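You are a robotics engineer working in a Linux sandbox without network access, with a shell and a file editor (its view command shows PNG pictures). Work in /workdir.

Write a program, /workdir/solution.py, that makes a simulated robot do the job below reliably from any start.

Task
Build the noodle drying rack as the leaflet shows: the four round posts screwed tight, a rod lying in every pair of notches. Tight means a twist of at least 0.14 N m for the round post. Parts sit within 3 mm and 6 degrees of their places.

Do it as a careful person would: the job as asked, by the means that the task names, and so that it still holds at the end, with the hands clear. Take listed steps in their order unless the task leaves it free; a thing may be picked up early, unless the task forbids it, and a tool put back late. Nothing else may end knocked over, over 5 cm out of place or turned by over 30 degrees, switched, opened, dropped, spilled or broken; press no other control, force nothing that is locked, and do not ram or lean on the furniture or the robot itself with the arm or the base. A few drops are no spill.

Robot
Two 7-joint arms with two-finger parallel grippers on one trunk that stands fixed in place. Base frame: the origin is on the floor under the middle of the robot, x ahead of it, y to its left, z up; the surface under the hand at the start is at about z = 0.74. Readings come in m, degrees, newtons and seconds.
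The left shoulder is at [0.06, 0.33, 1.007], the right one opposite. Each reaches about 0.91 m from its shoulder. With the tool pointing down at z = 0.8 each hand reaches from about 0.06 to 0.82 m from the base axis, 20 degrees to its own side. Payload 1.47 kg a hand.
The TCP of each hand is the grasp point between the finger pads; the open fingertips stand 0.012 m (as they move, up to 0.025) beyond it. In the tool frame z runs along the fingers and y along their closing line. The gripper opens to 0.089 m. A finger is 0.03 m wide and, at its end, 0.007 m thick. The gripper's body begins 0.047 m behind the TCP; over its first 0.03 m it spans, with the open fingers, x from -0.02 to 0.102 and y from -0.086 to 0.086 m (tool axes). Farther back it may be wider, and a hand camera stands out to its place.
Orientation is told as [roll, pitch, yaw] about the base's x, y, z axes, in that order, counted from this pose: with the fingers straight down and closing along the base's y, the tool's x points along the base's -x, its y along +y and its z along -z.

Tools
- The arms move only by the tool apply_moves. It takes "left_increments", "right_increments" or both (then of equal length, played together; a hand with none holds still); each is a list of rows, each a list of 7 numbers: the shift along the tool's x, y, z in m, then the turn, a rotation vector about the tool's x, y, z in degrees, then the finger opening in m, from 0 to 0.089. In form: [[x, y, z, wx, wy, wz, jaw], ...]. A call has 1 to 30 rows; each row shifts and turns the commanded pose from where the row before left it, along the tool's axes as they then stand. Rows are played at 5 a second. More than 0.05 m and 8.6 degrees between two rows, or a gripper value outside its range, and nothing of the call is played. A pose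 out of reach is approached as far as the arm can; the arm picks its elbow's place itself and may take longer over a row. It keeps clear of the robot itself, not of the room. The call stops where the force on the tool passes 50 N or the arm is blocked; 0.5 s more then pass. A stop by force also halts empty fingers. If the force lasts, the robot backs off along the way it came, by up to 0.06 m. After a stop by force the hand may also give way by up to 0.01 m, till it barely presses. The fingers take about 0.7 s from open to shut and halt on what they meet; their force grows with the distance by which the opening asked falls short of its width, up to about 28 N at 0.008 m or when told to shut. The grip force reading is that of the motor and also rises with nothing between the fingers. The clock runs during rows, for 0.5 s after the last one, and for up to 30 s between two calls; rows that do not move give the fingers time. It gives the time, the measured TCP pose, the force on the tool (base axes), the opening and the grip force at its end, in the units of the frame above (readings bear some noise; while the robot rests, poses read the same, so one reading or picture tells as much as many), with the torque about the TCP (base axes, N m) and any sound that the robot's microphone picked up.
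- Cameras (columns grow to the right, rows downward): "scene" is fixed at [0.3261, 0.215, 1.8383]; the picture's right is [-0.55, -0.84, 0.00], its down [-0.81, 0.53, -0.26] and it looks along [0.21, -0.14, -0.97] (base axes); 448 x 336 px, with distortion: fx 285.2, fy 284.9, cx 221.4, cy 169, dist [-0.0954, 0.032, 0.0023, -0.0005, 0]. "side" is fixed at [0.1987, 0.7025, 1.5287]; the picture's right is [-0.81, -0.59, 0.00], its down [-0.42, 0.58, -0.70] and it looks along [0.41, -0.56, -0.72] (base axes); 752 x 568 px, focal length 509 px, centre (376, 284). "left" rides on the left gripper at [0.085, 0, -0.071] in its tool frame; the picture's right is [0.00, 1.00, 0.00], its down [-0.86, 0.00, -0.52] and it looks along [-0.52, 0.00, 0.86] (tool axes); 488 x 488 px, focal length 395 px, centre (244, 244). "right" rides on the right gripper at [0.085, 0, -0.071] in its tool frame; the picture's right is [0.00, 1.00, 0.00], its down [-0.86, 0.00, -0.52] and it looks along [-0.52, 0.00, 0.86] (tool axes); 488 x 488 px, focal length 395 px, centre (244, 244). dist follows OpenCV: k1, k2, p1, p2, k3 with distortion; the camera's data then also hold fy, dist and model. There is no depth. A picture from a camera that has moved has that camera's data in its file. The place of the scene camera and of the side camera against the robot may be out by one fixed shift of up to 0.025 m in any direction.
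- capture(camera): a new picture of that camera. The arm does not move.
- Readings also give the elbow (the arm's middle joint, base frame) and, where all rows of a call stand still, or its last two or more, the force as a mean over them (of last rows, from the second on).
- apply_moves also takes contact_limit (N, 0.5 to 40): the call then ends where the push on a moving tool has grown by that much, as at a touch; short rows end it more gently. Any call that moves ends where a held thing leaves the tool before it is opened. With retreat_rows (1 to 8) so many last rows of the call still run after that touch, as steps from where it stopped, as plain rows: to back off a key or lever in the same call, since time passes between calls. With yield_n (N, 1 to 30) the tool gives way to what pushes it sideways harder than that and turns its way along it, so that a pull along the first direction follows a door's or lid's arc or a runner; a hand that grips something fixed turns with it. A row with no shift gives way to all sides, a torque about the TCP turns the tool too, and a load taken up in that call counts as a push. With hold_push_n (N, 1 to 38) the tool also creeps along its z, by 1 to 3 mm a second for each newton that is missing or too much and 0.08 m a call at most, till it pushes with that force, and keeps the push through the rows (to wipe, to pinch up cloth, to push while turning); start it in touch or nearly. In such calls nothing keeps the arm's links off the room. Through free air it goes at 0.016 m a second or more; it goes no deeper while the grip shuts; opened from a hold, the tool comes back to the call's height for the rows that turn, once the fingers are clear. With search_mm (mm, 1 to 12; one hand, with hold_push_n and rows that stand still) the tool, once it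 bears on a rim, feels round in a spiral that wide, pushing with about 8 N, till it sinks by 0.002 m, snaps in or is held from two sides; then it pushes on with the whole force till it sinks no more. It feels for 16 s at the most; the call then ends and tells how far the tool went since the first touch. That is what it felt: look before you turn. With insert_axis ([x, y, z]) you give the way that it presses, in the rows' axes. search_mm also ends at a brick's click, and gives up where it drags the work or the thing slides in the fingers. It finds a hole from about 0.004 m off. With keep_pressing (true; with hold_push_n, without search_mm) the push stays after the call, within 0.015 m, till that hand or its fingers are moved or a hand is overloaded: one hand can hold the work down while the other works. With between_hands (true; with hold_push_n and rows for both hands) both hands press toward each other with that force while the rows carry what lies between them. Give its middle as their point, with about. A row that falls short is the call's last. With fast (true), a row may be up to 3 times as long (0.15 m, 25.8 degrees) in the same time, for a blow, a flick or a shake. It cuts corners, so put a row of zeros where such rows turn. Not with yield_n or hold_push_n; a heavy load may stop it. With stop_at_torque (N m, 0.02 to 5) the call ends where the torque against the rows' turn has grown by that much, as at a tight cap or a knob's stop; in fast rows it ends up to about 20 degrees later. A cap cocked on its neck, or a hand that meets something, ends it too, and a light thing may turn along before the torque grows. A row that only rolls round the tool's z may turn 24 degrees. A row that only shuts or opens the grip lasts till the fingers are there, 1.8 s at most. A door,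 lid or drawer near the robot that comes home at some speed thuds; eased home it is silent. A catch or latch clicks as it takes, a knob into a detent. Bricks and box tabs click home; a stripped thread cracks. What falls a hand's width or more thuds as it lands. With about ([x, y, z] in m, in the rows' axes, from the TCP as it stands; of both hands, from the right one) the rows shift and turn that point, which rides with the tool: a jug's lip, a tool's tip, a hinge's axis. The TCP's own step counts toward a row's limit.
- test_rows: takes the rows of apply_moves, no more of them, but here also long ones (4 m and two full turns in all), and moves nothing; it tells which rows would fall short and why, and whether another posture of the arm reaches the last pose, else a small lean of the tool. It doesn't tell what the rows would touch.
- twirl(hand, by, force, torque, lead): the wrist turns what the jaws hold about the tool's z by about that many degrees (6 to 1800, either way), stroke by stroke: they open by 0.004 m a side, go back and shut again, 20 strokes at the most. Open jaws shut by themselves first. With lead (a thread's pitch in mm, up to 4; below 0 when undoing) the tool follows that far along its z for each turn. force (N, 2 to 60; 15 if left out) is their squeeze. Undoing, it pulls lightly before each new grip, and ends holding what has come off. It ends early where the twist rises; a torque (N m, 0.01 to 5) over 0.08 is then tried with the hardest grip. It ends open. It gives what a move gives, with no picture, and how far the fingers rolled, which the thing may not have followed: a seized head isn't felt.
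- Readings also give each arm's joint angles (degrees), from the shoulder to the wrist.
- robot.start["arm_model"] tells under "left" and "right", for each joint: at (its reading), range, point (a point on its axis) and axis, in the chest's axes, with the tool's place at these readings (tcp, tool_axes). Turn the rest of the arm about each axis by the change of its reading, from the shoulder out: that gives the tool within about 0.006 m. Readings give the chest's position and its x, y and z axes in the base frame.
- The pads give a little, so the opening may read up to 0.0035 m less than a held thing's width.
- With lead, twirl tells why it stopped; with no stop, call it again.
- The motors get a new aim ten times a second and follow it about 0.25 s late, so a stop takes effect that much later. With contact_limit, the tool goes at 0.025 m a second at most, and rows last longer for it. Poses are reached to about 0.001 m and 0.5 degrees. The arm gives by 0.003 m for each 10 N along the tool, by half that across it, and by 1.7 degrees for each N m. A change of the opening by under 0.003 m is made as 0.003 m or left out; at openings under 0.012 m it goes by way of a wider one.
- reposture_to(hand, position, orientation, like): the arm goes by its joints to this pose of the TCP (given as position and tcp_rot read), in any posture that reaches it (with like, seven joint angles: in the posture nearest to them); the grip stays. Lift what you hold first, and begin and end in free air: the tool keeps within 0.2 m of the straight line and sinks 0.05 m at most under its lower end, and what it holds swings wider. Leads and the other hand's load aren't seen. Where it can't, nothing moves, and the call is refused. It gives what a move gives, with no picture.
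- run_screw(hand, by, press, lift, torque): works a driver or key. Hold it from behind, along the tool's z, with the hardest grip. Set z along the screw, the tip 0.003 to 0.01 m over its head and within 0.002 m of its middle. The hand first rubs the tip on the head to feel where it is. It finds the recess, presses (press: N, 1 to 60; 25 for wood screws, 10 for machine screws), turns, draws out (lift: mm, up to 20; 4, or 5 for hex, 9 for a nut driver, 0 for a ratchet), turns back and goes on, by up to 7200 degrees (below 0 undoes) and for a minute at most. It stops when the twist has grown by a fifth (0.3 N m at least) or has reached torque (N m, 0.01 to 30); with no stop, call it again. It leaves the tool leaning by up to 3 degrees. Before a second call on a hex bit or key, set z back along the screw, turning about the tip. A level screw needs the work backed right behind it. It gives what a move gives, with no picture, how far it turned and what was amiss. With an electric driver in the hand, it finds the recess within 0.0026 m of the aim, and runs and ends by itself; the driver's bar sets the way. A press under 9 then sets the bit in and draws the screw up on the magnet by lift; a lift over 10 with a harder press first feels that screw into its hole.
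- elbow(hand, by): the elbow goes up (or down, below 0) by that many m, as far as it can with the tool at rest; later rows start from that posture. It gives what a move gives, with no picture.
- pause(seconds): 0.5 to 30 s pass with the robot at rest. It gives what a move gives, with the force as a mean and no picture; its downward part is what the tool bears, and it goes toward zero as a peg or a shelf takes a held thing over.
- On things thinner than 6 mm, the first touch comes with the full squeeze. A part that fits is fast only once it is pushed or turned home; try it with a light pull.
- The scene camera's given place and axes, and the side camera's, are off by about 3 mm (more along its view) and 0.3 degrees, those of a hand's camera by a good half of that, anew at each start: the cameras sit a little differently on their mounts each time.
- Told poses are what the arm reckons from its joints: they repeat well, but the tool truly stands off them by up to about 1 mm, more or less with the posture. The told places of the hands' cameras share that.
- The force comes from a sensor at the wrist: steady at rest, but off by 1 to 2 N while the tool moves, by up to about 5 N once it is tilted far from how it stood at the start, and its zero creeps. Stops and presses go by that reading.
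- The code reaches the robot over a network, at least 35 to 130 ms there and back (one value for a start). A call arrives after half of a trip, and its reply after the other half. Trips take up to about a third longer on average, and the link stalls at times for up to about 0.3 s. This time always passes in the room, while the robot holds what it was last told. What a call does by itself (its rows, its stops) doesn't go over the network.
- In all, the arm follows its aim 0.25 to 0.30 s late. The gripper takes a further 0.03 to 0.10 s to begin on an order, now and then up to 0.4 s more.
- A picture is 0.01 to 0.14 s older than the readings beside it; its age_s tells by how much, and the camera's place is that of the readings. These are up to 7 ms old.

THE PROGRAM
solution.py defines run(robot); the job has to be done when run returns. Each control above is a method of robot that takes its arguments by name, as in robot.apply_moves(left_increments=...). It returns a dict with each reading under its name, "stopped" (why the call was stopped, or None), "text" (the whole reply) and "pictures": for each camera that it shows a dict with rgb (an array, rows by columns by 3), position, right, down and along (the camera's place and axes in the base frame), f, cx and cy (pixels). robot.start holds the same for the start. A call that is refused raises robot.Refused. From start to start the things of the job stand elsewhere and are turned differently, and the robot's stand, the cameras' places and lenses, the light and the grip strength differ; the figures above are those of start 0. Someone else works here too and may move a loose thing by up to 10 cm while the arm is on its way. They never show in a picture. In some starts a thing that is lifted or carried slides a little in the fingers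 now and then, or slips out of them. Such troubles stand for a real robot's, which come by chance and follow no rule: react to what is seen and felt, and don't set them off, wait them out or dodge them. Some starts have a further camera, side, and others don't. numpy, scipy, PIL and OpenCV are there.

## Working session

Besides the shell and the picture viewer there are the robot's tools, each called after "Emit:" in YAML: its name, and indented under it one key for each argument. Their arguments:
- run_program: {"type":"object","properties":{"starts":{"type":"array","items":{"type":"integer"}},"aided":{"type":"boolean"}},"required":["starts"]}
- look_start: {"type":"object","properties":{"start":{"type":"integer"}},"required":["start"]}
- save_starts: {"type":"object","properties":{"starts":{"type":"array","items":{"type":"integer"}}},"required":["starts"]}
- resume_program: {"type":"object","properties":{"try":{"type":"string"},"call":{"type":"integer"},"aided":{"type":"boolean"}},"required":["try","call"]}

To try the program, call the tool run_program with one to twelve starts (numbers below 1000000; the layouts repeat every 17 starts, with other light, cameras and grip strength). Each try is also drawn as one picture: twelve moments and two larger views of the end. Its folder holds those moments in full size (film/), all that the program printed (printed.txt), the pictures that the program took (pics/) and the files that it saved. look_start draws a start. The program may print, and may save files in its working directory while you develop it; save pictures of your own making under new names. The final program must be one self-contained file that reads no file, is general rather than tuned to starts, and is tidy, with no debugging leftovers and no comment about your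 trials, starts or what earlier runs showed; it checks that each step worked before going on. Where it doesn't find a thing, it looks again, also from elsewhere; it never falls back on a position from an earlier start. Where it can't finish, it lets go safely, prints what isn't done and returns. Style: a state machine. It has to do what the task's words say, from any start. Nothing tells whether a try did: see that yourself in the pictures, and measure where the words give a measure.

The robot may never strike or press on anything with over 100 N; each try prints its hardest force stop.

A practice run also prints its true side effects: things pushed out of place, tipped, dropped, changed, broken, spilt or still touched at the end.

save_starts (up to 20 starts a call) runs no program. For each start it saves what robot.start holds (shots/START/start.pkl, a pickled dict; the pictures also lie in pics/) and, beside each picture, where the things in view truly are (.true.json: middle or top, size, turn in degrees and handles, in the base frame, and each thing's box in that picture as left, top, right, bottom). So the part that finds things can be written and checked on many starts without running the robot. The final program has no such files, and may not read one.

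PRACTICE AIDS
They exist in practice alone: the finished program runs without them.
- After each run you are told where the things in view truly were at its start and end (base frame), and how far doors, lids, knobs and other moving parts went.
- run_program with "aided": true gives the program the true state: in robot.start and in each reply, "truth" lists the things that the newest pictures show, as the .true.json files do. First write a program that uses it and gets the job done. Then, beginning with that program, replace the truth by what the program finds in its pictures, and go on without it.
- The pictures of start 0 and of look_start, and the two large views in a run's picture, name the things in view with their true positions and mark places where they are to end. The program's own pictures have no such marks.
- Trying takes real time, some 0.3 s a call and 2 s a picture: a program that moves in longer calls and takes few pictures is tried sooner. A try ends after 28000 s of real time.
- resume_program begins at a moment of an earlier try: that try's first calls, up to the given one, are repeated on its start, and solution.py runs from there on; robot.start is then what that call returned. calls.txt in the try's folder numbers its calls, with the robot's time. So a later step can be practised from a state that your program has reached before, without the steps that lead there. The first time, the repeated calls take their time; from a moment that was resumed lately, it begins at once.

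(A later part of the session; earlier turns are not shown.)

```bash
cd /workdir; cat src/c_vision.py src/c2_search.py
```

```text
# ---------------------------------------------------------------- measuring in pictures

FAINT_EDGE = 0.03       # change of brightness per pixel, as a share of the brightness
GLARE = 245
TABLE_TONE = np.array([1.255, 1.0, 0.715])
Fit = namedtuple("Fit", "motion score seen mount")


def edge_field(image):
    """Colour gradients as a doubled-angle vector field, so that an edge's sign does not matter."""
    gx, gy = (np.atleast_3d(cv2.Sobel(image, cv2.CV_32F, *order, scale=0.125)) for order in ((1, 0), (0, 1)))
    return np.dstack([(gx * gx - gy * gy).mean(2), (2 * gx * gy).mean(2)])


def material(colour):
    """Which colours are those of plain wood, and which those of the red-brown rails."""
    red, green, blue = np.moveaxis(colour + 1.0, -1, 0)
    warmth, redness = (red - blue) / (red + blue), (red - green) / (red + green)
    warm = (warmth > 0.12) & (redness > 0.24 * warmth)
    return warm & (redness <= 0.56 * warmth), warm & (redness > 0.56 * warmth)


def white_balance(pictures):
    """Gains that give the table top, the commonest warm colour, its usual tone."""
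    colours = np.concatenate([picture["rgb"][:280:4, ::4].reshape(-1, 3) for picture in pictures]) + 1.0
    colours = colours[colours.max(1) < GLARE]
    ratios = colours / colours[:, 1:2]
    warmth = ratios[:, 0] / ratios[:, 2]
    return TABLE_TONE / np.median(ratios[warmth > np.median(warmth) * 0.9], 0)


def true_colour(rgb, balance):
    """The balanced picture; where its red has burnt out, that is restored as for wood."""
    colour = (rgb * balance).astype(np.float32)
    red, green, blue = np.moveaxis(colour, -1, 0)
    as_wood = green * np.minimum((green / (blue + 1.0)) ** 0.55, 1.3)
    colour[..., 0] = np.where(rgb[..., 0] > GLARE, np.maximum(red, as_wood), red)
    return colour


def saturated(squared_contrast, faint=FAINT_EDGE):
    squared_contrast = np.maximum(squared_contrast, 0.0)
    return squared_contrast / (squared_contrast + faint ** 2)


def sampled(image, pixels):
    pixels = pixels.astype(np.float32)
    return cv2.remap(image, pixels[..., 0], pixels[..., 1], cv2.INTER_LINEAR, borderMode=cv2.BORDER_REPLICATE)


class View:
    """A hand camera's picture, with its place and with what the hand itself hides."""

    def __init__(self, picture, in_hand, camera, mount, balance):
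        axes = np.column_stack([picture["right"], picture["down"], picture["along"]])
        self.pose = pose(picture["position"], Rotation.from_matrix(axes).as_matrix()) @ mount
        self.focal, self.centre = picture["f"], np.array([picture["cx"], picture["cy"]]) - 0.5
        self.colour = true_colour(picture["rgb"], balance)
        self.in_hand, self.camera = in_hand, camera
        self.light = cv2.GaussianBlur(self.colour.mean(2), (0, 0), 3) + 20
        fine = cv2.GaussianBlur(cv2.resize(self.colour, None, fx=2, fy=2, interpolation=cv2.INTER_CUBIC), (0, 0), 1.3)
        warmth = (fine[..., 0] - fine[..., 2]) / (fine[..., 0] + fine[..., 2] + 40)     # wood may be as bright as a tray
        self.field = 4 * (edge_field(fine) + edge_field(warmth) * cv2.resize(2 * self.light, None, fx=2, fy=2)[..., None] ** 2)

    def project(self, points):
        local = carried(inverse(self.pose), points)
        return self.centre + self.focal * local[..., :2] / np.maximum(local[..., 2:], 1e-3)

    def covers(self, pixels, border=4):
        return np.all((pixels > border) & (pixels < np.array(self.light.shape[::-1]) - 1 - border), -1)

    def unhidden(self, points, parts, margin):
        free = np.ones(len(points), bool)
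        for part in parts:
            frame = inverse(part.pose)
            free[free] = ~part.shape.hides(carried(frame, self.pose[:3, 3]), carried(frame, points[free]), margin)
        return free

    def silhouette(self, parts):
        """A mask of the pixels that show `parts`, with their rims."""
        mask = np.zeros(self.light.shape, np.uint8)
        for part in parts:
            balls = part.balls()
            depths = carried(inverse(self.pose), balls[:, :3])[:, 2]
            for pixel, radius, depth in zip(self.project(balls[:, :3]), balls[:, 3], depths):
                if depth > 0.05:
                    cv2.circle(mask, np.rint(pixel).astype(int).tolist(), int(self.focal * (radius + 0.002) / depth + 1.5), 1, -1)
        return mask

    def outline(self, parts, others):
        """Visible edge points of `parts` in the room, and the edges' normals in the picture."""
        points, directions = [], []
        for part in parts:
            local, along = part.shape.outline(carried(inverse(part.pose), self.pose[:3, 3]))
            points.append(carried(part.pose, local))
            directions.append(along @ part.pose[:3, :3].T)
        points, directions = np.concatenate(points), np.concatenate(directions)
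        run = self.project(points + 1e-3 * directions) - self.project(points)
        keep = self.covers(self.project(points)) & (length(run) > 0.15)
        keep[keep] = self.unhidden(points[keep], parts, -0.0003)
        keep[keep] = self.unhidden(points[keep], self.in_hand, 0.002)
        keep[keep] = self.unhidden(points[keep], others, 0.0002)
        return points[keep], unit(run[keep]) @ np.array([[0.0, 1.0], [-1.0, 0.0]])

    def contrast(self, pixels, normals, offsets):
        """Squared contrast of edges along `normals`, at `offsets` pixels from `pixels`."""
        field = sampled(self.field, 2 * (pixels[:, None] + offsets[:, None] * normals[:, None]) + 0.5)
        nx, ny = normals.T[..., None]
        return (field[..., 0] * (nx * nx - ny * ny) + field[..., 1] * 2 * nx * ny) / sampled(self.light, pixels[:, None]) ** 2


def small_motion(values, frame):
    """A shift (m) and a turn (degrees) along the axes of `frame` and about its origin."""
    axes, origin = frame[:3, :3], frame[:3, 3]
    spin = turn(axes @ values[3:6])
    return pose(origin - spin @ origin + axes @ values[:3], spin)


def edge_peaks(contrast, offsets):
    """Strength and exact offset of the local maxima along each row of `contrast`."""
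    level = np.sqrt(np.maximum(contrast, 0.0))
    before, after = np.roll(level, 1, 1), np.roll(level, -1, 1)
    is_peak = (level > before) & (level >= after)
    is_peak[:, [0, -1]] = False
    shift = 0.5 * (after - before) / np.maximum(2 * level - before - after, 1e-9)
    return saturated(contrast) * is_peak, offsets + np.clip(shift, -0.5, 0.5) * (offsets[1] - offsets[0])


def best_guess(strength, offsets, slopes):
    """Of many trial motions, in units of the spread, the one that lays the outline on most edges."""
    random = np.random.default_rng(0)
    best = np.zeros(slopes.shape[1])
    rows = np.arange(len(slopes))[::1 + len(slopes) // 300]
    for scale, blur in ((1.0, 1.6), (0.35, 1.0)):
        width = blur / (offsets[1] - offsets[0])
        reach = np.arange(-int(3 * width), int(3 * width) + 1)
        near = np.max([np.roll(strength[rows], k, 1) * np.exp(-0.5 * (k / width) ** 2) for k in reach], 0)
        trials = best + scale * np.vstack([0 * best, random.normal(size=(3000, len(best)))])
        columns = np.rint((trials @ slopes[rows].T - offsets[0]) / (offsets[1] - offsets[0])).astype(int)
        merit = near[np.arange(len(rows)), np.clip(columns, 0, len(offsets) - 1)].mean(1)
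        best = trials[np.argmax(merit - 0.004 * np.sum(trials ** 2, 1))]
    return best


def fit(parts, views, others, frame, spread, within=np.inf, mount_spread=None):
    """The rigid motion of `parts` that best lays their outlines on the edges in `views`.

    `spread` gives the expected shifts and turns along the axes of `frame`; only edges `within` that distance
    of its origin count.  With `mount_spread` the camera's place on the hand is fitted as well.
    """
    spread = np.concatenate([spread, np.zeros(6) if mount_spread is None else mount_spread])
    free = np.flatnonzero(spread)
    state = np.zeros(len(free))

    def motions(values):
        full = np.zeros(12)
        full[free] = values * spread[free]
        return small_motion(full[:6], frame), small_motion(full[6:], np.eye(4))

    def pixels_at(values, view, points):
        motion, mount = motions(values)
        return view.project(carried(view.pose @ inverse(view.pose @ mount) @ motion, points))

    score, seen = 0.0, 0
    for searching in (True, False, False):
        motion = motions(state)[0]
        moved = [Part(part.shape, motion @ part.pose) for part in parts]
        samples = []
        for view in views:
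            points, normals = view.outline(moved, others)
            points = carried(inverse(motion), points)
            close = length(points - frame[:3, 3]) < within
            if close.sum() >= 8:
                points, normals = points[close], normals[close]
                pixels = pixels_at(state, view, points)
                slopes = [np.sum((pixels_at(state + 0.01 * step, view, points) - pixels) * normals, 1) / 0.01
                          for step in np.eye(len(free))]
                samples.append((view, pixels, normals, np.column_stack(slopes)))
        if not samples:
            return Fit(np.eye(4), 0.0, 0, np.eye(4))
        slopes = np.concatenate([sample[3] for sample in samples])
        span = np.clip(np.ceil(2.5 * length(slopes).max()), 6, 60) if searching else 6
        offsets = np.arange(-span, span + 0.1, 0.5)
        strength, place = edge_peaks(np.concatenate([view.contrast(pixels, normals, offsets)
                                                     for view, pixels, normals, _ in samples]), offsets)
        change = best_guess(strength, offsets, slopes) if searching else np.zeros(len(free))
        rows = np.arange(len(slopes))
        for tolerance in (2.0, 1.5, 1.2, 1.0, 0.8, 0.8):
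            support = strength * np.exp(-0.5 * ((place - (slopes @ change)[:, None]) / tolerance) ** 2)
            choice = support.argmax(1)
            weight = support[rows, choice]
            weighted = slopes.T * weight / 1.5 ** 2
            change = np.linalg.solve(weighted @ slopes + np.eye(len(free)), weighted @ place[rows, choice] - state)
        state, score, seen = state + change, weight.mean(), len(rows)
    motion, mount = motions(state)
    return Fit(motion, score, seen, mount)


# ---------------------------------------------------------------- searching the table

CELL = 0.002
FEATURES = ("upright", "wood", "red wood")
LYING = np.array([[0.0, 0.0, 1.0], [0.0, -1.0, 0.0], [1.0, 0.0, 0.0]])     # z along the table, x up

# How a part can rest: its axes, the height of its origin over what carries it, and the headings to try.
Rest = namedtuple("Rest", "rotation height headings")
STANDING = {SQUARE_POST: Rest(np.eye(3), TENON, range(0, 90, 10)), ROUND_POST: Rest(np.eye(3), 0.0, [0])}
RESTS = {BASE: [Rest(np.eye(3), BASE_TOP - TABLE, np.arange(0, 180, 1.5))],
         SQUARE_POST: [STANDING[SQUARE_POST], Rest(LYING, 0.011, range(0, 360, 4))],
         ROUND_POST: [STANDING[ROUND_POST], Rest(LYING, 0.011, range(0, 360, 4))],
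         RAIL: [Rest(LYING, 0.0, range(0, 180, 3)), Rest(LYING @ turn(Z, 90), 0.011, range(0, 360, 3)),
                Rest(LYING @ turn(Z, 180), 0.025, range(0, 180, 3))],
         ROD: [Rest(LYING, 0.012, np.arange(0, 180, 1.5))]}


def leaning_rests(shape):
    """The ways in which a part can lie with one end propped up on something."""
    span = np.ptp(shape.balls[:, 2])
    lifts = np.arange(0.018, 0.47 * span, 0.018)
    for rest, lift in itertools.product(RESTS[shape], [*lifts, *-lifts] if shape in STANDING else lifts):
        if rest is not STANDING.get(shape):
            rotation = turn(Y, np.degrees(np.arcsin(lift / span))) @ rest.rotation
            yield Rest(rotation, -np.min(shape.edges[:, 0] @ rotation[2]), np.arange(0, 360, rest.headings[1]))


def spread_out(items, count):
    return items[np.linspace(0, len(items) - 1, count).astype(int)]


def mean_at(maps, offsets):
    """For every cell, the mean of the maps' values at their offsets from that cell."""
    total = np.zeros_like(maps[0])
    rows, columns = total.shape
    for values, (i, j) in zip(maps, np.rint(offsets[:, :2] / CELL).astype(int)):
        source = values[max(i, 0):rows + min(i, 0), max(j, 0):columns + min(j, 0)]
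        total[max(-i, 0):rows - max(i, 0), max(-j, 0):columns - max(j, 0)] += source
    return total / len(maps)


class Survey:
    """Several views laid onto level planes, to look for resting parts where none of the `known` ones is."""

    grid = np.dstack(np.meshgrid(np.arange(0.24, 0.96, CELL), np.arange(-0.76, 0.76, CELL), indexing="ij"))

    def __init__(self, views, known=()):
        self.views = views
        self.unexplained = [1 - view.silhouette(known) for view in views]
        self.levels, self.maps = {}, {}

    def layers(self, height):
        """For each view: the cells it spans, its colours there and where they count."""
        points = np.dstack([self.grid, np.full(self.grid.shape[:2], height)])
        for view, unexplained in zip(self.views, self.unexplained):
            coarse = points[::4, ::4]
            valid = view.covers(view.project(coarse), 6)
            valid[valid] = view.unhidden(coarse[valid], view.in_hand, 0.003)
            if valid.sum() > 20:
                cells = tuple(slice(4 * index.min(), 4 * index.max() + 1) for index in np.nonzero(valid))
                pixels = view.project(points[cells])
                valid = np.kron(valid, np.ones((4, 4), np.uint8))[cells]
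                valid = cv2.erode(valid, np.ones((3, 3))) * view.covers(pixels) * sampled(unexplained, pixels)
                yield view, cells, sampled(cv2.GaussianBlur(view.colour, (0, 0), 0.8), pixels), valid

    def colours(self, height):
        total, count = np.zeros((*self.grid.shape[:2], 3)), np.zeros(self.grid.shape[:2])
        for _, cells, colour, valid in self.layers(height):
            total[cells] += colour * valid[..., None]
            count[cells] += valid
        return total / np.maximum(count, 1)[..., None]

    def evidence(self, level, kind):
        """How well the views agree at a height (cm) on one of the FEATURES or on a level edge's heading."""
        if level not in self.levels:
            total, count = np.zeros((*self.grid.shape[:2], 5), np.float32), np.zeros(self.grid.shape[:2], np.float32)
            for view, cells, colour, valid in self.layers(level / 100):
                field = edge_field(colour) / (cv2.GaussianBlur(colour.mean(2), (0, 0), 2)[..., None] + 20) ** 2
                field = unit(field) * saturated(length(field), 1.5 * FAINT_EDGE)[..., None]
                away = 2 * np.radians(heading(self.grid[cells] - view.pose[:2, 3]))
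                upright = field[..., 0] * np.cos(away) - field[..., 1] * np.sin(away)
                total[cells] += np.dstack([upright, *material(colour), field]) * valid[..., None]
                count[cells] += valid
            self.levels[level] = total / (count[..., None] + 0.3)
        if (level, kind) not in self.maps:
            weights = np.eye(5)[FEATURES.index(kind)] if kind in FEATURES else np.array([0, 0, 0, *toward(-2 * kind)[:2]])
            agreement = np.maximum(self.levels[level] @ weights.astype(np.float32), 0.0)
            self.maps[level, kind] = cv2.GaussianBlur(agreement, (0, 0), 0.7)
        return self.maps[level, kind]

    def support(self, points, kinds, height):
        """For a part's origin over every cell, the mean evidence at its `points`."""
        maps = [self.evidence(round(100 * (height + point[2])), kind) for point, kind in zip(points, kinds)]
        return mean_at(maps, points)

    def candidates(self, shape, rest, floor, count):
        """The likeliest poses of `shape` resting in this way on something at height `floor`."""
        above = rest.rotation.T @ (3.0 * Z + 0.001 * X)
        points, directions = shape.outline(above)
        keep = ~shape.hides(above, points, -0.0003) & (np.abs(directions @ rest.rotation[2]) < 0.5)
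        points, directions = points[keep] @ rest.rotation.T, directions[keep] @ rest.rotation.T
        groups = [np.flatnonzero((np.abs(directions[:, 0]) > 0.7) == lengthwise) for lengthwise in (True, False)]
        chosen = np.concatenate([spread_out(group, size) for group, size in zip(groups, (40, 24))])
        corners = np.array(list(itertools.product((-0.011, 0.011), (-0.011, 0.011), np.arange(0.01, POST, 0.02))))
        inside = spread_out(shape.balls[shape.balls[:, 3] > 0.005, :3], 9) @ rest.rotation.T
        height = floor + rest.height
        best, best_heading = np.zeros((2, *self.grid.shape[:2]), np.float32)
        for angle in rest.headings:
            headings = 15 * (np.rint((heading(directions[chosen]) + angle) / 15).astype(int) % 12)
            total = self.support(points[chosen] @ turn(Z, angle).T, headings, height)
            if rest is STANDING[SQUARE_POST]:
                total = 0.35 * total + self.support(corners @ turn(Z, angle).T, itertools.repeat("upright"), height)
            total *= self.support(inside @ turn(Z, angle).T, itertools.repeat(FEATURES[1 + (shape is RAIL)]), height)
            best_heading[total > best] = angle
            best = np.maximum(best, total)
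        peaks = np.argwhere((best == cv2.dilate(best, np.ones((9, 9)))) & (best > 0.08))
        peaks = peaks[np.argsort(-best[tuple(peaks.T)])[:count]]
        return [Part(shape, pose([*self.grid[i, j], height], turn(Z, best_heading[i, j]) @ rest.rotation))
                for i, j in peaks]


def from_one_camera(part, views):
    """The views of the camera that sees more of the part; the two arms never quite agree."""
    groups = [[view for view in views if view.camera == camera] for camera in ("left", "right")]
    return max(groups, key=lambda group: sum(view.covers(view.project(part.balls()[:, :3])).mean() for view in group))


def has_its_colour(part, score, views, others):
    """Whether the part's place shows the part's colour; the better its outline matched, the less of that is asked."""
    right = []
    for view in views:
        balls = part.balls()[part.shape.balls[:, 3] > 0.005]
        points = balls[:, :3] + balls[:, 3:] * unit(view.pose[:3, 3] - balls[:, :3])
        points = points[view.covers(view.project(points))]
        points = points[view.unhidden(points, view.in_hand + others, 0.002)]
        if len(points):
            right.extend(material(sampled(view.colour, view.project(points)[None])[0])[part.shape is RAIL])
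    return np.mean(right or [0]) > np.interp(score, (0.5, 0.65), (0.6, 0.25))


def lowest(part):
    return np.min(part.balls() @ (0, 0, 1, -1))


def overlap(a, b):
    """How deep two parts reach into each other (below zero: the gap between them)."""
    first, second = a.balls(), b.balls()
    return (first[:, 3:] + second[:, 3] - length(first[:, None, :3] - second[:, :3])).max()
```

```bash
cd /workdir; cat src/d_arm.py src/e_scene.py
```

```text
# ---------------------------------------------------------------- the arms

SHOULDERS = {"left": np.array([0.06, 0.33, 1.007]), "right": np.array([0.06, -0.33, 1.007])}
CAMERA = np.array([0.085, 0.0, -0.071])
JAW_OPEN = 0.089
MAX_ROWS = 30
TOUCH = 4.0             # newtons
MAX_STRETCH = 0.638
MAX_WRIST_TURN = 125.0
WRIST, FOREARM_RADIUS = 0.247, 0.08        # the wrist lies this far behind the tool point


class Halted(Exception):
    """A move that should have gone through free air did not get there."""


class OutOfReach(Halted):
    """The arm's joints did not let it get there."""


class Arm:
    """One arm with its camera: moves along straight lines and keeps its latest readings."""

    def __init__(self, robot, name):
        self.robot, self.name = robot, name
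        self.reading = robot.start
        self.jaw = min(self.read("width"), JAW_OPEN)
        self.side = 1 if name == "left" else -1
        self.shoulder = SHOULDERS[name]
        self.mount, self.balance = np.eye(4), np.ones(3)
        self.load = None        # the part in the fingers, with its pose in the tool frame
        self.aim = self.pose    # the commanded pose, from which the rows count

    def read(self, key):
        return self.reading[f"{self.name}_{key}"]

    @property
    def pose(self):
        attitude = Rotation.from_euler("xyz", self.read("tcp_rot"), degrees=True).as_matrix()
        return pose(self.read("position"), attitude @ FINGERS_DOWN)

    def twist(self, centre):
        """The torque on the tool about the vertical through `centre`, as the sensor reads it."""
        return self.read("ft_torque")[2] + np.cross(self.pose[:3, 3] - centre, self.read("ft_force"))[2]

    def bearing(self, point):
        return heading(np.asarray(point) - self.shoulder)

    @staticmethod
    def wrist(tool):
        return tool[..., :3, 3] - WRIST * tool[..., :3, 2]

    def stretch(self, tool):
        """Distance from the shoulder to the wrist's joint when the tool stands at `tool`."""
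        reach = self.wrist(tool) - self.shoulder
        ahead = np.sum(reach * tool[..., :3, 2], -1)
        return np.hypot(ahead, length(reach - ahead[..., None] * tool[..., :3, 2]) - 0.076)

    def wrist_turn(self, tool):
        """Roughly how far the last joint is from the middle of its range."""
        return wrapped(yaw_of(tool) - self.bearing(self.wrist(tool)) - 180.0)

    def forearm_gap(self, tool, balls):
        """The smallest gap between the forearm, with the elbow on the low side, and any of the balls."""
        wrist = self.wrist(tool)
        back = self.shoulder + 0.6 * (MAX_STRETCH - self.stretch(tool)) * Z - wrist
        share = np.clip((balls[:, :3] - wrist) @ back / (back @ back), 0.0, 1.0)
        return np.min(length(wrist + share[:, None] * back - balls[:, :3]) - balls[:, 3], initial=1.0) - FOREARM_RADIUS

    def relaxed_joints(self):
        """Roughly the joint angles that give the present pose with the elbow straight up."""
        joints = np.array(self.read("joint angles"))
        joints[::2] = self.side * np.array([-self.bearing(self.wrist(self.pose)), 0.0, 0.0, self.wrist_turn(self.pose)])
        return joints

    @property
    def winding(self):
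        """How far the shoulder's joints have drifted from the relaxed posture."""
        return np.abs(self.relaxed_joints() - self.read("joint angles"))[:3].max()

    def unwind(self):
        with contextlib.suppress(self.robot.Refused):
            self.reading = self.robot.reposture_to(hand=self.name, position=self.read("position"),
                                                   orientation=self.read("tcp_rot"), like=self.relaxed_joints().tolist())
            self.aim = self.pose

    def effort(self, tool):
        """How awkward a tool pose is; infinite where the arm cannot take it."""
        stretch, wrist, lean = self.stretch(tool), np.abs(self.wrist_turn(tool)), length(lean_of(tool))
        cost = (np.maximum(stretch - 0.59, 0.0) / 0.03) ** 2 + (wrist / 90.0) ** 2 + (lean / 22.0) ** 2 + lean / 40.0
        return np.where((stretch < MAX_STRETCH) & (wrist < MAX_WRIST_TURN) & (lean < 62.0), cost, np.inf)

    def within_reach(self, tool):
        """The pose, drawn toward the shoulder as far as it takes to reach it."""
        for _ in range(60):
            if self.stretch(tool) < MAX_STRETCH:
                break
            tool = shifted(tool, -0.004 * toward(self.bearing(tool[:3, 3])))
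        return tool

    def overhead(self, camera):
        """The tool pose that puts the camera at this point, looking nearly straight down."""
        outward = self.bearing(camera) / 2
        rotation = hand_rotation(180.0 + outward, 28.0 * toward(outward))
        return self.within_reach(pose(camera - rotation @ CAMERA, rotation))

    def path(self, goals, step, sweep):
        """Poses from here through `goals`; the hand turns the way its last joint allows."""
        poses, start = [], self.aim
        wound = self.side * self.read("joint angles")[6]
        wound += wrapped(self.wrist_turn(start) - wound)
        for goal in goals:
            yaw, lean, shift = yaw_of(start), lean_of(start), goal[:3, 3] - start[:3, 3]
            spin, swing = wrapped(yaw_of(goal) - yaw), lean_of(goal) - lean
            if abs(spin) > 10.0 or length(shift) > 0.1:
                spin += 360.0 * round((self.wrist_turn(goal) - wound - spin) / 360.0)
            count = int(np.ceil(max(length(shift) / step, (abs(spin) + length(swing)) / sweep, 1.0)))
            poses += [pose(start[:3, 3] + share * shift, hand_rotation(yaw + share * spin, lean + share * swing))
                      for share in np.arange(1, count + 1) / count]
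            start, wound = goal, wound + spin + wrapped(self.wrist_turn(goal) - wound - spin)
        return poses

    def rows(self, poses):
        """Increments through `poses`, rounded as the robot rounds them, and the pose that they lead to."""
        rows, aim = [], self.aim
        for goal in poses:
            change = inverse(aim) @ goal
            shift, spin = np.round(change[:3, 3], 4), np.round(rotation_vector(change[:3, :3]), 1)
            rows.append([*shift.tolist(), *spin.tolist(), round(float(self.jaw), 4)])
            aim = aim @ pose(shift, turn(spin))
        return rows, aim

    def can_follow(self, goals):
        rows, _ = self.rows(self.path(goals, 0.5, 60.0))
        reply = self.robot.test_rows(**{f"{self.name}_increments": rows[:MAX_ROWS]})
        return f"{self.name} hand would fall short" not in reply

    def play(self, poses, **options):
        """Goes through `poses`, a row each; returns why it was stopped, or None."""
        for batch in np.array_split(poses, int(np.ceil(len(poses) / MAX_ROWS))):
            rows, aim = self.rows(batch)
            self.reading = self.robot.apply_moves(**{f"{self.name}_increments": rows}, **options)
            error = inverse(aim) @ self.pose
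            on_course = length(error[:3, 3]) < 0.003
            cut_short = self.reading["stopped"] or f"{self.name} hand out of reach" in self.reading["text"]
            if cut_short or "hold_push_n" in options or not (on_course or options):
                trust = 1.0
            else:       # the readings scatter about the commanded pose, so they only slowly correct it
                trust = on_course * min(0.25 + 2.0 * length((aim - self.aim)[:3, 3]), 0.8)
            self.aim = aim @ pose(trust * error[:3, 3], turn(rotation_vector(error[:3, :3]), trust))
            if self.reading["stopped"]:
                return self.reading["stopped"]
            if cut_short and (self.distance_to(poses[-1]) > 0.004 or length(rotation_vector(error[:3, :3])) > 3.0):
                raise OutOfReach("the arm fell short")
        return None

    def distance_to(self, tool):
        return length((tool - self.pose)[:3, 3])

    def follow(self, poses):
        """Goes through `poses` in free air."""
        stopped = self.play(poses)
        if not stopped and 0.004 < self.distance_to(poses[-1]) < 0.03:
            stopped = self.play(self.path(poses[-1:], 0.015, 5.0))
        if stopped or self.distance_to(poses[-1]) > 0.008:
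            raise Halted(stopped or "the arm lags behind")

    def move(self, *goals, step=0.02):
        self.follow(self.path(goals, step, 7.5))

    def rise(self, by):
        with contextlib.suppress(OutOfReach):
            self.follow([self.within_reach(tool) for tool in self.path([shifted(self.aim, by * Z)], 0.012, 7.5)])

    def feel_through(self, *goals, force=TOUCH, step=0.004):
        """Goes slowly through `goals` or up to the first touch; tells whether it was stopped."""
        return bool(self.play(self.path(goals, step, 2.0), contact_limit=force))

    def set_jaw(self, opening):
        self.jaw = opening
        self.play([self.aim])

    def snapshot(self):
        """A picture, and the things at the hand that stand in its way."""
        in_hand = [fingers(self.pose, self.read("width"))]
        if self.load:
            in_hand.append(Part(self.load.shape, self.pose @ self.load.pose))
        return self.robot.capture(camera=self.name)["pictures"][self.name], in_hand

    def view(self, snapshot=None):
        return View(*(snapshot or self.snapshot()), self.name, self.mount, self.balance)


# ---------------------------------------------------------------- what is where

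STOCK = {RAIL: 4, ROD: 8, ROUND_POST: 4, SQUARE_POST: 4}
SURE_FIT, GOOD_FIT, FAIR_FIT = 0.58, 0.45, 0.35
THREAD, PITCH = 0.0042, 0.001       # a round post slides onto its stud up to THREAD above its seat
TOLERANCE = {SQUARE_POST: 0.0027, ROUND_POST: 0.0021, RAIL: 0.0022, ROD: 0.0022}
MAX_CORRECTIONS = 4


class Slot:
    """A place on the rack; `entry` is how far above it a part first meets what holds it."""

    def __init__(self, step, shape, place, entry, supports=()):
        self.step, self.shape, self.place, self.entry, self.supports = step, shape, place, entry, supports
        self.part, self.tight = None, False
        self.correction = None      # the shift that the part needs although it sits on its supports
        self.attempts, self.corrections = 0, 0

    def fill(self, part):
        self.part, self.tight, self.correction = part, False, None

    def ask_for(self, correction):
        self.correction = correction if self.corrections < MAX_CORRECTIONS else None

    @property
    def done(self):
        return self.part is not None and self.correction is None and (self.tight or self.shape is not ROUND_POST)

    def __str__(self):
        return f"step {self.step}, {self.shape.name} at {np.round(self.place[:3, 3], 3).tolist()} on the base"


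def rack_slots():
    """The places of all parts, by the steps of the leaflet (step 1 is the base itself)."""
    slots, holders = [], [[]] * 4
    for step, shape, level in ((2, SQUARE_POST, 0.0), (5, ROUND_POST, POST + RAIL_BODY)):
        into, onto = (TENON, STUD) if shape is SQUARE_POST else (STUD - RAIL_BODY, PIN)
        posts = [Slot(step, shape, pose((x, y, level)), into, below) for (x, y), below in zip(HOLES, holders)]
        rails = [Slot(step + 1, RAIL, pose((pair[0].place[0, 3], 0.0, level + POST), turn(Z, 90) @ LYING), onto, pair)
                 for pair in (posts[:2], posts[2:])]
        rods = [Slot(step + 2, ROD, pose((0.0, y, level + POST + RAIL_BODY + ROD_RADIUS), LYING), 0.009, rails)
                for y in NOTCHES]
        slots, holders = slots + posts + rails + rods, [[post] for post in posts]
    return slots


class Ground:
    """Heights of the table, the trays and other things, taken from their colours."""

    def __init__(self, views, base, parts):
        parts = [part for part in parts if lowest(part) > (TABLE + TRAY) / 2]
        colour = Survey(views, parts).colours((TABLE + TRAY) / 2)
        wooden = np.logical_or(*material(colour)).astype(np.uint8)
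        edge = int(np.median(np.argmax(cv2.erode(wooden, np.ones((9, 1))), 0))) - 4
        self.edge = Survey.grid[max(edge, 0), 0, 0]
        on_base = outside_base(base.pose, np.dstack([Survey.grid, wooden])) < 0.006
        other = ((wooden == 0) & ~on_base & (Survey.grid[..., 0] > self.edge + 0.004)).astype(np.uint8)
        other = cv2.morphologyEx(other, cv2.MORPH_CLOSE, np.ones((3, 3)))
        count, labels = cv2.connectedComponents(cv2.morphologyEx(other, cv2.MORPH_OPEN, np.ones((21, 21))))
        laden = {labels[self.cells(part.middle)] for part in parts}
        self.heights = np.full(labels.shape, TABLE, np.float32)
        for label in range(1, count):
            patch = (labels == label).astype(np.uint8)
            corners = cv2.minAreaRect(cv2.findNonZero(patch))
            if label in laden:
                cv2.fillConvexPoly(self.heights, np.rint(cv2.boxPoints(corners)).astype(np.int32), TRAY)
            else:
                patch = cv2.morphologyEx(cv2.dilate(patch, np.ones((31, 31))) * other, cv2.MORPH_CLOSE, np.ones((13, 13)))
                depth = cv2.distanceTransform(patch, cv2.DIST_L2, 3) * CELL
                patch = (patch > 0) & (self.heights == TABLE)
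                self.heights[patch] = TABLE + np.minimum(0.02 + 1.5 * depth[patch], 0.2)
        self.room = cv2.distanceTransform((self.heights < TABLE + 0.001).astype(np.uint8), cv2.DIST_L2, 3) * CELL
        self.heights = cv2.dilate(self.heights, np.ones((3, 3)))

    @staticmethod
    def cells(points):
        index = np.rint((np.asarray(points)[..., :2] - Survey.grid[0, 0]) / CELL).astype(int)
        return tuple(np.moveaxis(np.clip(index, 0, np.array(Survey.grid.shape[:2]) - 1), -1, 0))


def rail_roll(rail):
    return angle_between(rail[:3, 0], Z)


def outside_base(base, points):
    """How far points lie outside the outline of the base at pose `base`."""
    return np.max(np.abs(carried(inverse(base), points)[..., :2]) - BASE_HALF, -1)


class Scene:
    """The base, the parts on it and the loose ones, kept up to date from pictures."""

    def __init__(self):
        self.base, self.ground = None, None
        self.slots, self.loose = rack_slots(), []
        self.holders = np.zeros((0, 4))      # cups, pegs and cradles on the trays, as balls
        self.mirages = []                    # matches that a closer look did not bear out
        self.snags = []                      # tool poses at which a move was stopped

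    def rack(self):
        return [self.base] + [slot.part for slot in self.slots if slot.part]

    def others(self, *parts):
        return [part for part in self.rack() + self.loose if part not in parts]

    def missing(self, shape):
        return STOCK[shape] - sum(part.shape is shape for part in self.others())

    def height(self, points):
        on_base = outside_base(self.base.pose, points) < 0.003
        return np.maximum(self.ground.heights[Ground.cells(points)], BASE_TOP * on_base)

    def forget(self, part):
        self.loose = [other for other in self.loose if other is not part]
        for slot in self.slots:
            if slot.part is part:
                slot.fill(None)

    def obstacles(self, *but):
        return np.vstack([self.holders] + [part.balls() for part in self.others(self.base, *but)])

    def open_space(self, *but):
        """For every cell of the ground, how far around it is level and bare."""
        heights = self.height(np.dstack([Survey.grid, self.ground.heights])).astype(np.float32)
        bare = (cv2.morphologyEx(heights, cv2.MORPH_GRADIENT, np.ones((3, 3))) < 0.002) & (heights < BASE_TOP + 0.001)
        bare &= Survey.grid[..., 0] > self.ground.edge
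        bare[Ground.cells(self.obstacles(*but))] = False
        return cv2.distanceTransform(bare.astype(np.uint8), cv2.DIST_L2, 3) * CELL

    def headroom(self, tool, opening):
        """How far the hand stays above the ground."""
        corners = carried(tool, hand_corners(opening))
        return np.min(corners[:, 2] - self.height(corners))

    def clearance(self, arm, tool, opening, obstacles, load=None):
        """The smallest gap between the arm, with what it holds, and everything else; the ground may come closer."""
        gap = min(hand_gap(hand_boxes(opening), tool, obstacles), arm.forearm_gap(tool, obstacles),
                  self.headroom(tool, opening) + 0.003)
        return min(gap, self.part_clearance(Part(load.shape, tool @ load.pose), obstacles)) if load else gap

    def part_clearance(self, part, obstacles, sagging=False):
        """The smallest gap around a held part; if `sagging`, also when it slides down and tips in the fingers."""
        balls = part.balls()[::2]
        sag = sagging * (0.014 + 0.5 * length(balls[:, :2] - part.middle[:2]))
        offsets = balls[:, None, :3] - obstacles[:, :3]
        offsets[..., 2] -= np.clip(offsets[..., 2], 0.0, sag[:, None])
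        gaps = length(offsets) - balls[:, 3:] - obstacles[:, 3]
        return min(gaps.min(initial=1.0), np.min(balls[:, 2] - balls[:, 3] - sag - self.height(balls[:, :3])))

    def misgiving(self, tools):
        """A cost for tool poses like those at which a move was stopped."""
        return sum(3.0 * (length((tools - snag)[..., :2, 3]) < 0.02) * (likeness(tools, snag) > 2.95) for snag in self.snags)

    def target(self, slot):
        """Where the slot's part belongs, going by the parts that carry it."""
        place = self.base.pose @ slot.place
        supports = [support.part for support in slot.supports if support.part]
        if not supports:
            return place
        if slot.shape is ROD:
            points = [min(carried(rail.pose, [(RAIL_BODY, 0, notch) for notch in NOTCHES]),
                          key=lambda point: length(point - place[:3, 3])) for rail in supports]
        else:
            points = [carried(post.pose, (0, 0, POST + 0.02)) for post in supports]
        shift = (np.mean(points, 0) - place[:3, 3]) * (1, 1, 0)
        if slot.shape is ROD:
            shift -= place[:3, 2] * (shift @ place[:3, 2])
        if len(points) == 2:
            place = turned(place, place[:3, 3], Z, wrapped(heading(points[1] - points[0]) - heading(place[:3, 2]), 180))
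        return shifted(place, shift)

    def offset(self, slot, part):
        return part.middle - Part(slot.shape, self.base.pose @ slot.place).middle

    def misplacement(self, slot, part):
        """How far the part is from the slot's place; infinite unless it sits on the slot's supports."""
        offset, axis = self.offset(slot, part), (self.base.pose @ slot.place)[:3, 2]
        if slot.shape in STANDING:      # a post cannot sink below its seat
            seated = offset[2] < 0.004 + THREAD * (slot.shape is ROUND_POST)
        else:                           # both ends have to be in line with their notches or pins
            reach, play, rise = (0.125, 0.0055, 0.007) if slot.shape is ROD else (0.085, 0.009, 0.004)
            aside = np.abs(np.array([offset, reach * part.pose[:3, 2]]) @ np.cross(Z, axis)).sum()
            seated = aside < play and abs(offset[2]) < rise and (slot.shape is ROD or rail_roll(part.pose) < 5.0)
        level = abs(wrapped(angle_between(part.pose[:3, 2], axis), 180)) < 5.0
        return length(offset[:2]) if seated and level and length(offset[:2]) < 0.011 else np.inf

    def way_home(self, slot):
        """The level shift that brings the slot's part to its place; a rod can only go lengthwise."""
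        way, axis = -self.offset(slot, slot.part) * (1, 1, 0), (self.base.pose @ slot.place)[:3, 2]
        return axis * (way @ axis) if slot.shape is ROD else way

    def measure(self, part, views, shift, spin):
        """Where a resting part is in a close look, if it is near where it was thought to be; else None."""
        spread, others = [shift, shift, 0.0007, 0.4, 0.4, spin], self.others(part)
        found = fit([part], views, others, pose(part.middle), spread)
        result = Part(part.shape, found.motion @ part.pose)
        if found.score < FAIR_FIT or not has_its_colour(result, found.score, views, others):
            return None
        for step in (-0.034, -0.017, 0.017, 0.034) if part.shape is RAIL else ():      # its teeth repeat
            rival = Part(RAIL, result.pose @ pose(step * Z))
            if fit([rival], views, others, pose(rival.middle), spread).score > found.score + 0.04:
                return None
        return result.pose

    def locate(self, part, views, shift, tilt, least=GOOD_FIT):
        """Fits a part's pose, searching on where the match is a poor one; returns the score, or 0 if not found."""
        roll = 0.0 if part.shape in (ROUND_POST, ROD) else tilt
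        vaguest = [0.002, 0.002, 0.0005, 0, 0, 12.0] if part.shape is SQUARE_POST else [0.0005, 0.0005, 0.008, 0, 0, 0]
        best, views = Fit(np.eye(4), 0.0, 0, None), from_one_camera(part, views)
        for stage, spread in enumerate(([shift] * 3 + [tilt, tilt, roll], vaguest,
                                        [1.5 * shift] * 3 + [3 * tilt, 3 * tilt, 6 * roll], [0.001] * 3 + [1.0, 1.0, roll])):
            if stage == 0 or stage == 1 and part.shape is ROD or 0.2 < best.score < 0.66:
                trial = Part(part.shape, best.motion @ part.pose)
                found = fit([trial], views, self.others(part), pose(trial.middle, trial.pose[:3, :3]), spread)
                if found.score > best.score and found.seen > 30:
                    best = found._replace(motion=found.motion @ best.motion)
        moved = Part(part.shape, best.motion @ part.pose)
        if best.score < least or lowest(moved) < TABLE - 0.004:
            return 0.0
        if not has_its_colour(moved, best.score, views, self.others(part)):
            return 0.0
        part.pose = moved.pose
        return best.score

    def sight_rack(self, views, focus, shift=0.002, spin=0.7, within=np.inf):
        """The motion from where the rack is believed to stand to where these views show it; None if they do not."""
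        found = fit(self.rack(), views, self.loose, pose(focus), [shift, shift, 0.0005, 0.0, 0.0, spin], within)
        return found.motion if found.score > FAIR_FIT else None

    def refit_rack(self, views, shift=0.002, spin=0.7):
        """Measures anew where the base stands, with everything on it; tells whether it was seen."""
        motion = self.sight_rack(views, self.base.middle, shift, spin)
        if motion is not None:
            self.move_rack(shifted(motion, (BASE_TOP - (motion @ self.base.pose)[2, 3]) * Z))
        return motion is not None

    def move_rack(self, motion):
        riders = [part for part in self.loose if outside_base(self.base.pose, part.middle) < 0.0]
        for part in self.rack() + riders:
            part.pose = motion @ part.pose

    def find_base(self, views):
        """Looks for the base all over the table; what stands on it goes along."""
        best = Fit(None, FAIR_FIT, 0, None)
        for guess in Survey(views).candidates(BASE, RESTS[BASE][0], TABLE, 6):
            found = fit([guess], views, [], guess.pose, [0.004, 0.004, 0.0, 0.0, 0.0, 1.5])
            if found.score > best.score:
                best = found._replace(motion=found.motion @ guess.pose)
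        if best.motion is None:
            return False
        self.base = self.base or Part(BASE, best.motion)
        flip = pose(rotation=turn(Z, 180 * (best.motion[:3, 0] @ self.base.pose[:3, 0] < 0)))
        self.move_rack(best.motion @ flip @ inverse(self.base.pose))
        return True

    def is_borne(self, part):
        """Whether the part rests on something: low down, on the base, or on other parts."""
        balls = part.balls()
        outside = outside_base(self.base.pose, balls[:, :3])
        if np.any((outside < -0.004) & (balls[:, 2] < BASE_TOP - 0.008 * (part.shape is SQUARE_POST))):
            return False
        return (lowest(part) < (BASE_TOP + 0.006 if outside.min() < 0.0 else TRAY + 0.016)
                or max(overlap(part, other) for other in self.others(part)) > -0.005)

    def find_loose(self, views, shape, floors, rests, tries):
        """Matches for the missing parts of one shape, each with its score."""
        survey, matches = Survey(views, self.others(self.base)), []
        for floor, rest in itertools.product(floors, rests):
            for guess in survey.candidates(shape, rest, floor, tries * (1 + self.missing(shape))):
                contact = max(overlap(guess, other) for other in self.others())
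                if contact < 0.008 and (floor <= BASE_TOP or contact > -0.008):
                    score = self.locate(guess, views, 0.003, 1.5)
                    doubted = any(length(guess.middle - mirage.middle) < 0.008 for mirage in self.mirages)
                    if score and self.is_borne(guess):
                        matches.append((score - 0.15 * doubted, guess))
        return matches

    def admit(self, matches, least):
        """Takes the best matches for real parts, as long as some are missing and there is room for them."""
        for score, part in sorted(matches, key=lambda match: -match[0]):
            vacant = part not in self.loose and all(overlap(part, other) < 0.005 for other in self.others())
            if score > least and self.missing(part.shape) > 0 and vacant:
                self.loose.append(part)

    def take_stock(self, views):
        """Keeps the loose parts that are still in place and looks for the others, in likely places first."""
        self.loose = [part for part in self.loose if self.locate(part, views, 0.002, 1.0, FAIR_FIT + 0.04)]
        for slot in self.slots:         # a part may have dropped right into its place
            supported = all(support.part for support in slot.supports)
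            if not slot.part and supported and self.missing(slot.shape) > 0 and not self.occupants(slot):
                part = Part(slot.shape, self.target(slot))
                if self.locate(part, views, 0.0015, 0.7, GOOD_FIT + 0.05) and np.isfinite(self.misplacement(slot, part)):
                    slot.fill(part)
        on_rack = sorted({BASE_TOP + slot.place[2, 3] + 0.022 for slot in self.slots if slot.part and slot.shape is RAIL})
        stages = (([TRAY - 0.001], lambda shape: RESTS[shape][:1], 3),
                  ([TRAY - 0.004, BASE_TOP] + on_rack, RESTS.get, 3),
                  ([TRAY - 0.003, BASE_TOP], leaning_rests, 1))
        matches = []
        for (floors, rests, tries), shape in itertools.product(stages, STOCK):
            if self.missing(shape) > 0:
                matches += self.find_loose(views, shape, floors, rests(shape), tries)
                self.admit(matches, SURE_FIT)
        self.admit(matches, GOOD_FIT)

    def covered(self, slot):
        """Whether other parts of the rack rest on the slot's part or hide it."""
        return any(slot in other.supports or other.shape is slot.shape is ROD and other.step > slot.step
                   for other in self.slots if other.part)

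    def review(self, views):
        """Measures the topmost parts of the rack and notes which of them are gone, unseated or shifted."""
        for slot in reversed(self.slots):
            if not slot.part or self.covered(slot):
                continue
            part, slot.correction = slot.part, None
            if not self.locate(part, views, 0.0015, 0.7, FAIR_FIT):
                print(f"{slot}: not seen there")
                slot.fill(None)
                continue
            error = self.misplacement(slot, part)
            if np.isinf(error):
                if not slot.tight:
                    print(f"{slot}: not seated")
                    slot.fill(None)
                    self.loose.append(part)
            elif slot.shape is ROD:     # its height is hard to see, and it follows the frames when they are set right
                part.pose = shifted(self.target(slot), -self.way_home(slot))
                settled = all(other.correction is None for other in self.slots if other.shape is not ROD)
                if error > TOLERANCE[ROD] and length(self.way_home(slot)) > 0.001 and settled:
                    slot.ask_for(self.way_home(slot))
            elif error > TOLERANCE[slot.shape]:
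                slot.ask_for(self.way_home(slot))
            elif slot.shape in STANDING:
                part.pose = shifted(self.base.pose @ slot.place, THREAD * (slot.shape is ROUND_POST and not slot.tight) * Z)

    def occupants(self, slot):
        """The loose parts that lie where the slot's part belongs."""
        return [part for part in self.loose if overlap(part, Part(slot.shape, self.target(slot))) > -0.002]

    def note_holders(self):
        """Remembers the cups, pegs and cradles that the parts rest in at the start."""
        for part in self.loose:
            if part.shape in (SQUARE_POST, ROUND_POST) and part.pose[2, 2] > 0.98:
                radius = 0.013 if part.shape is SQUARE_POST else 0.005
                self.holders = np.vstack([self.holders, [*part.pose[:2, 3], TRAY + 0.004, radius]])
            elif part.shape is ROD and part.pose[2, 3] > TRAY + 0.011:
                cradles = carried(part.pose, [(0, 0, -0.11), (0, 0, 0.11)]) - 0.008 * Z
                self.holders = np.vstack([self.holders, np.column_stack([cradles, (0.011, 0.011)])])
```

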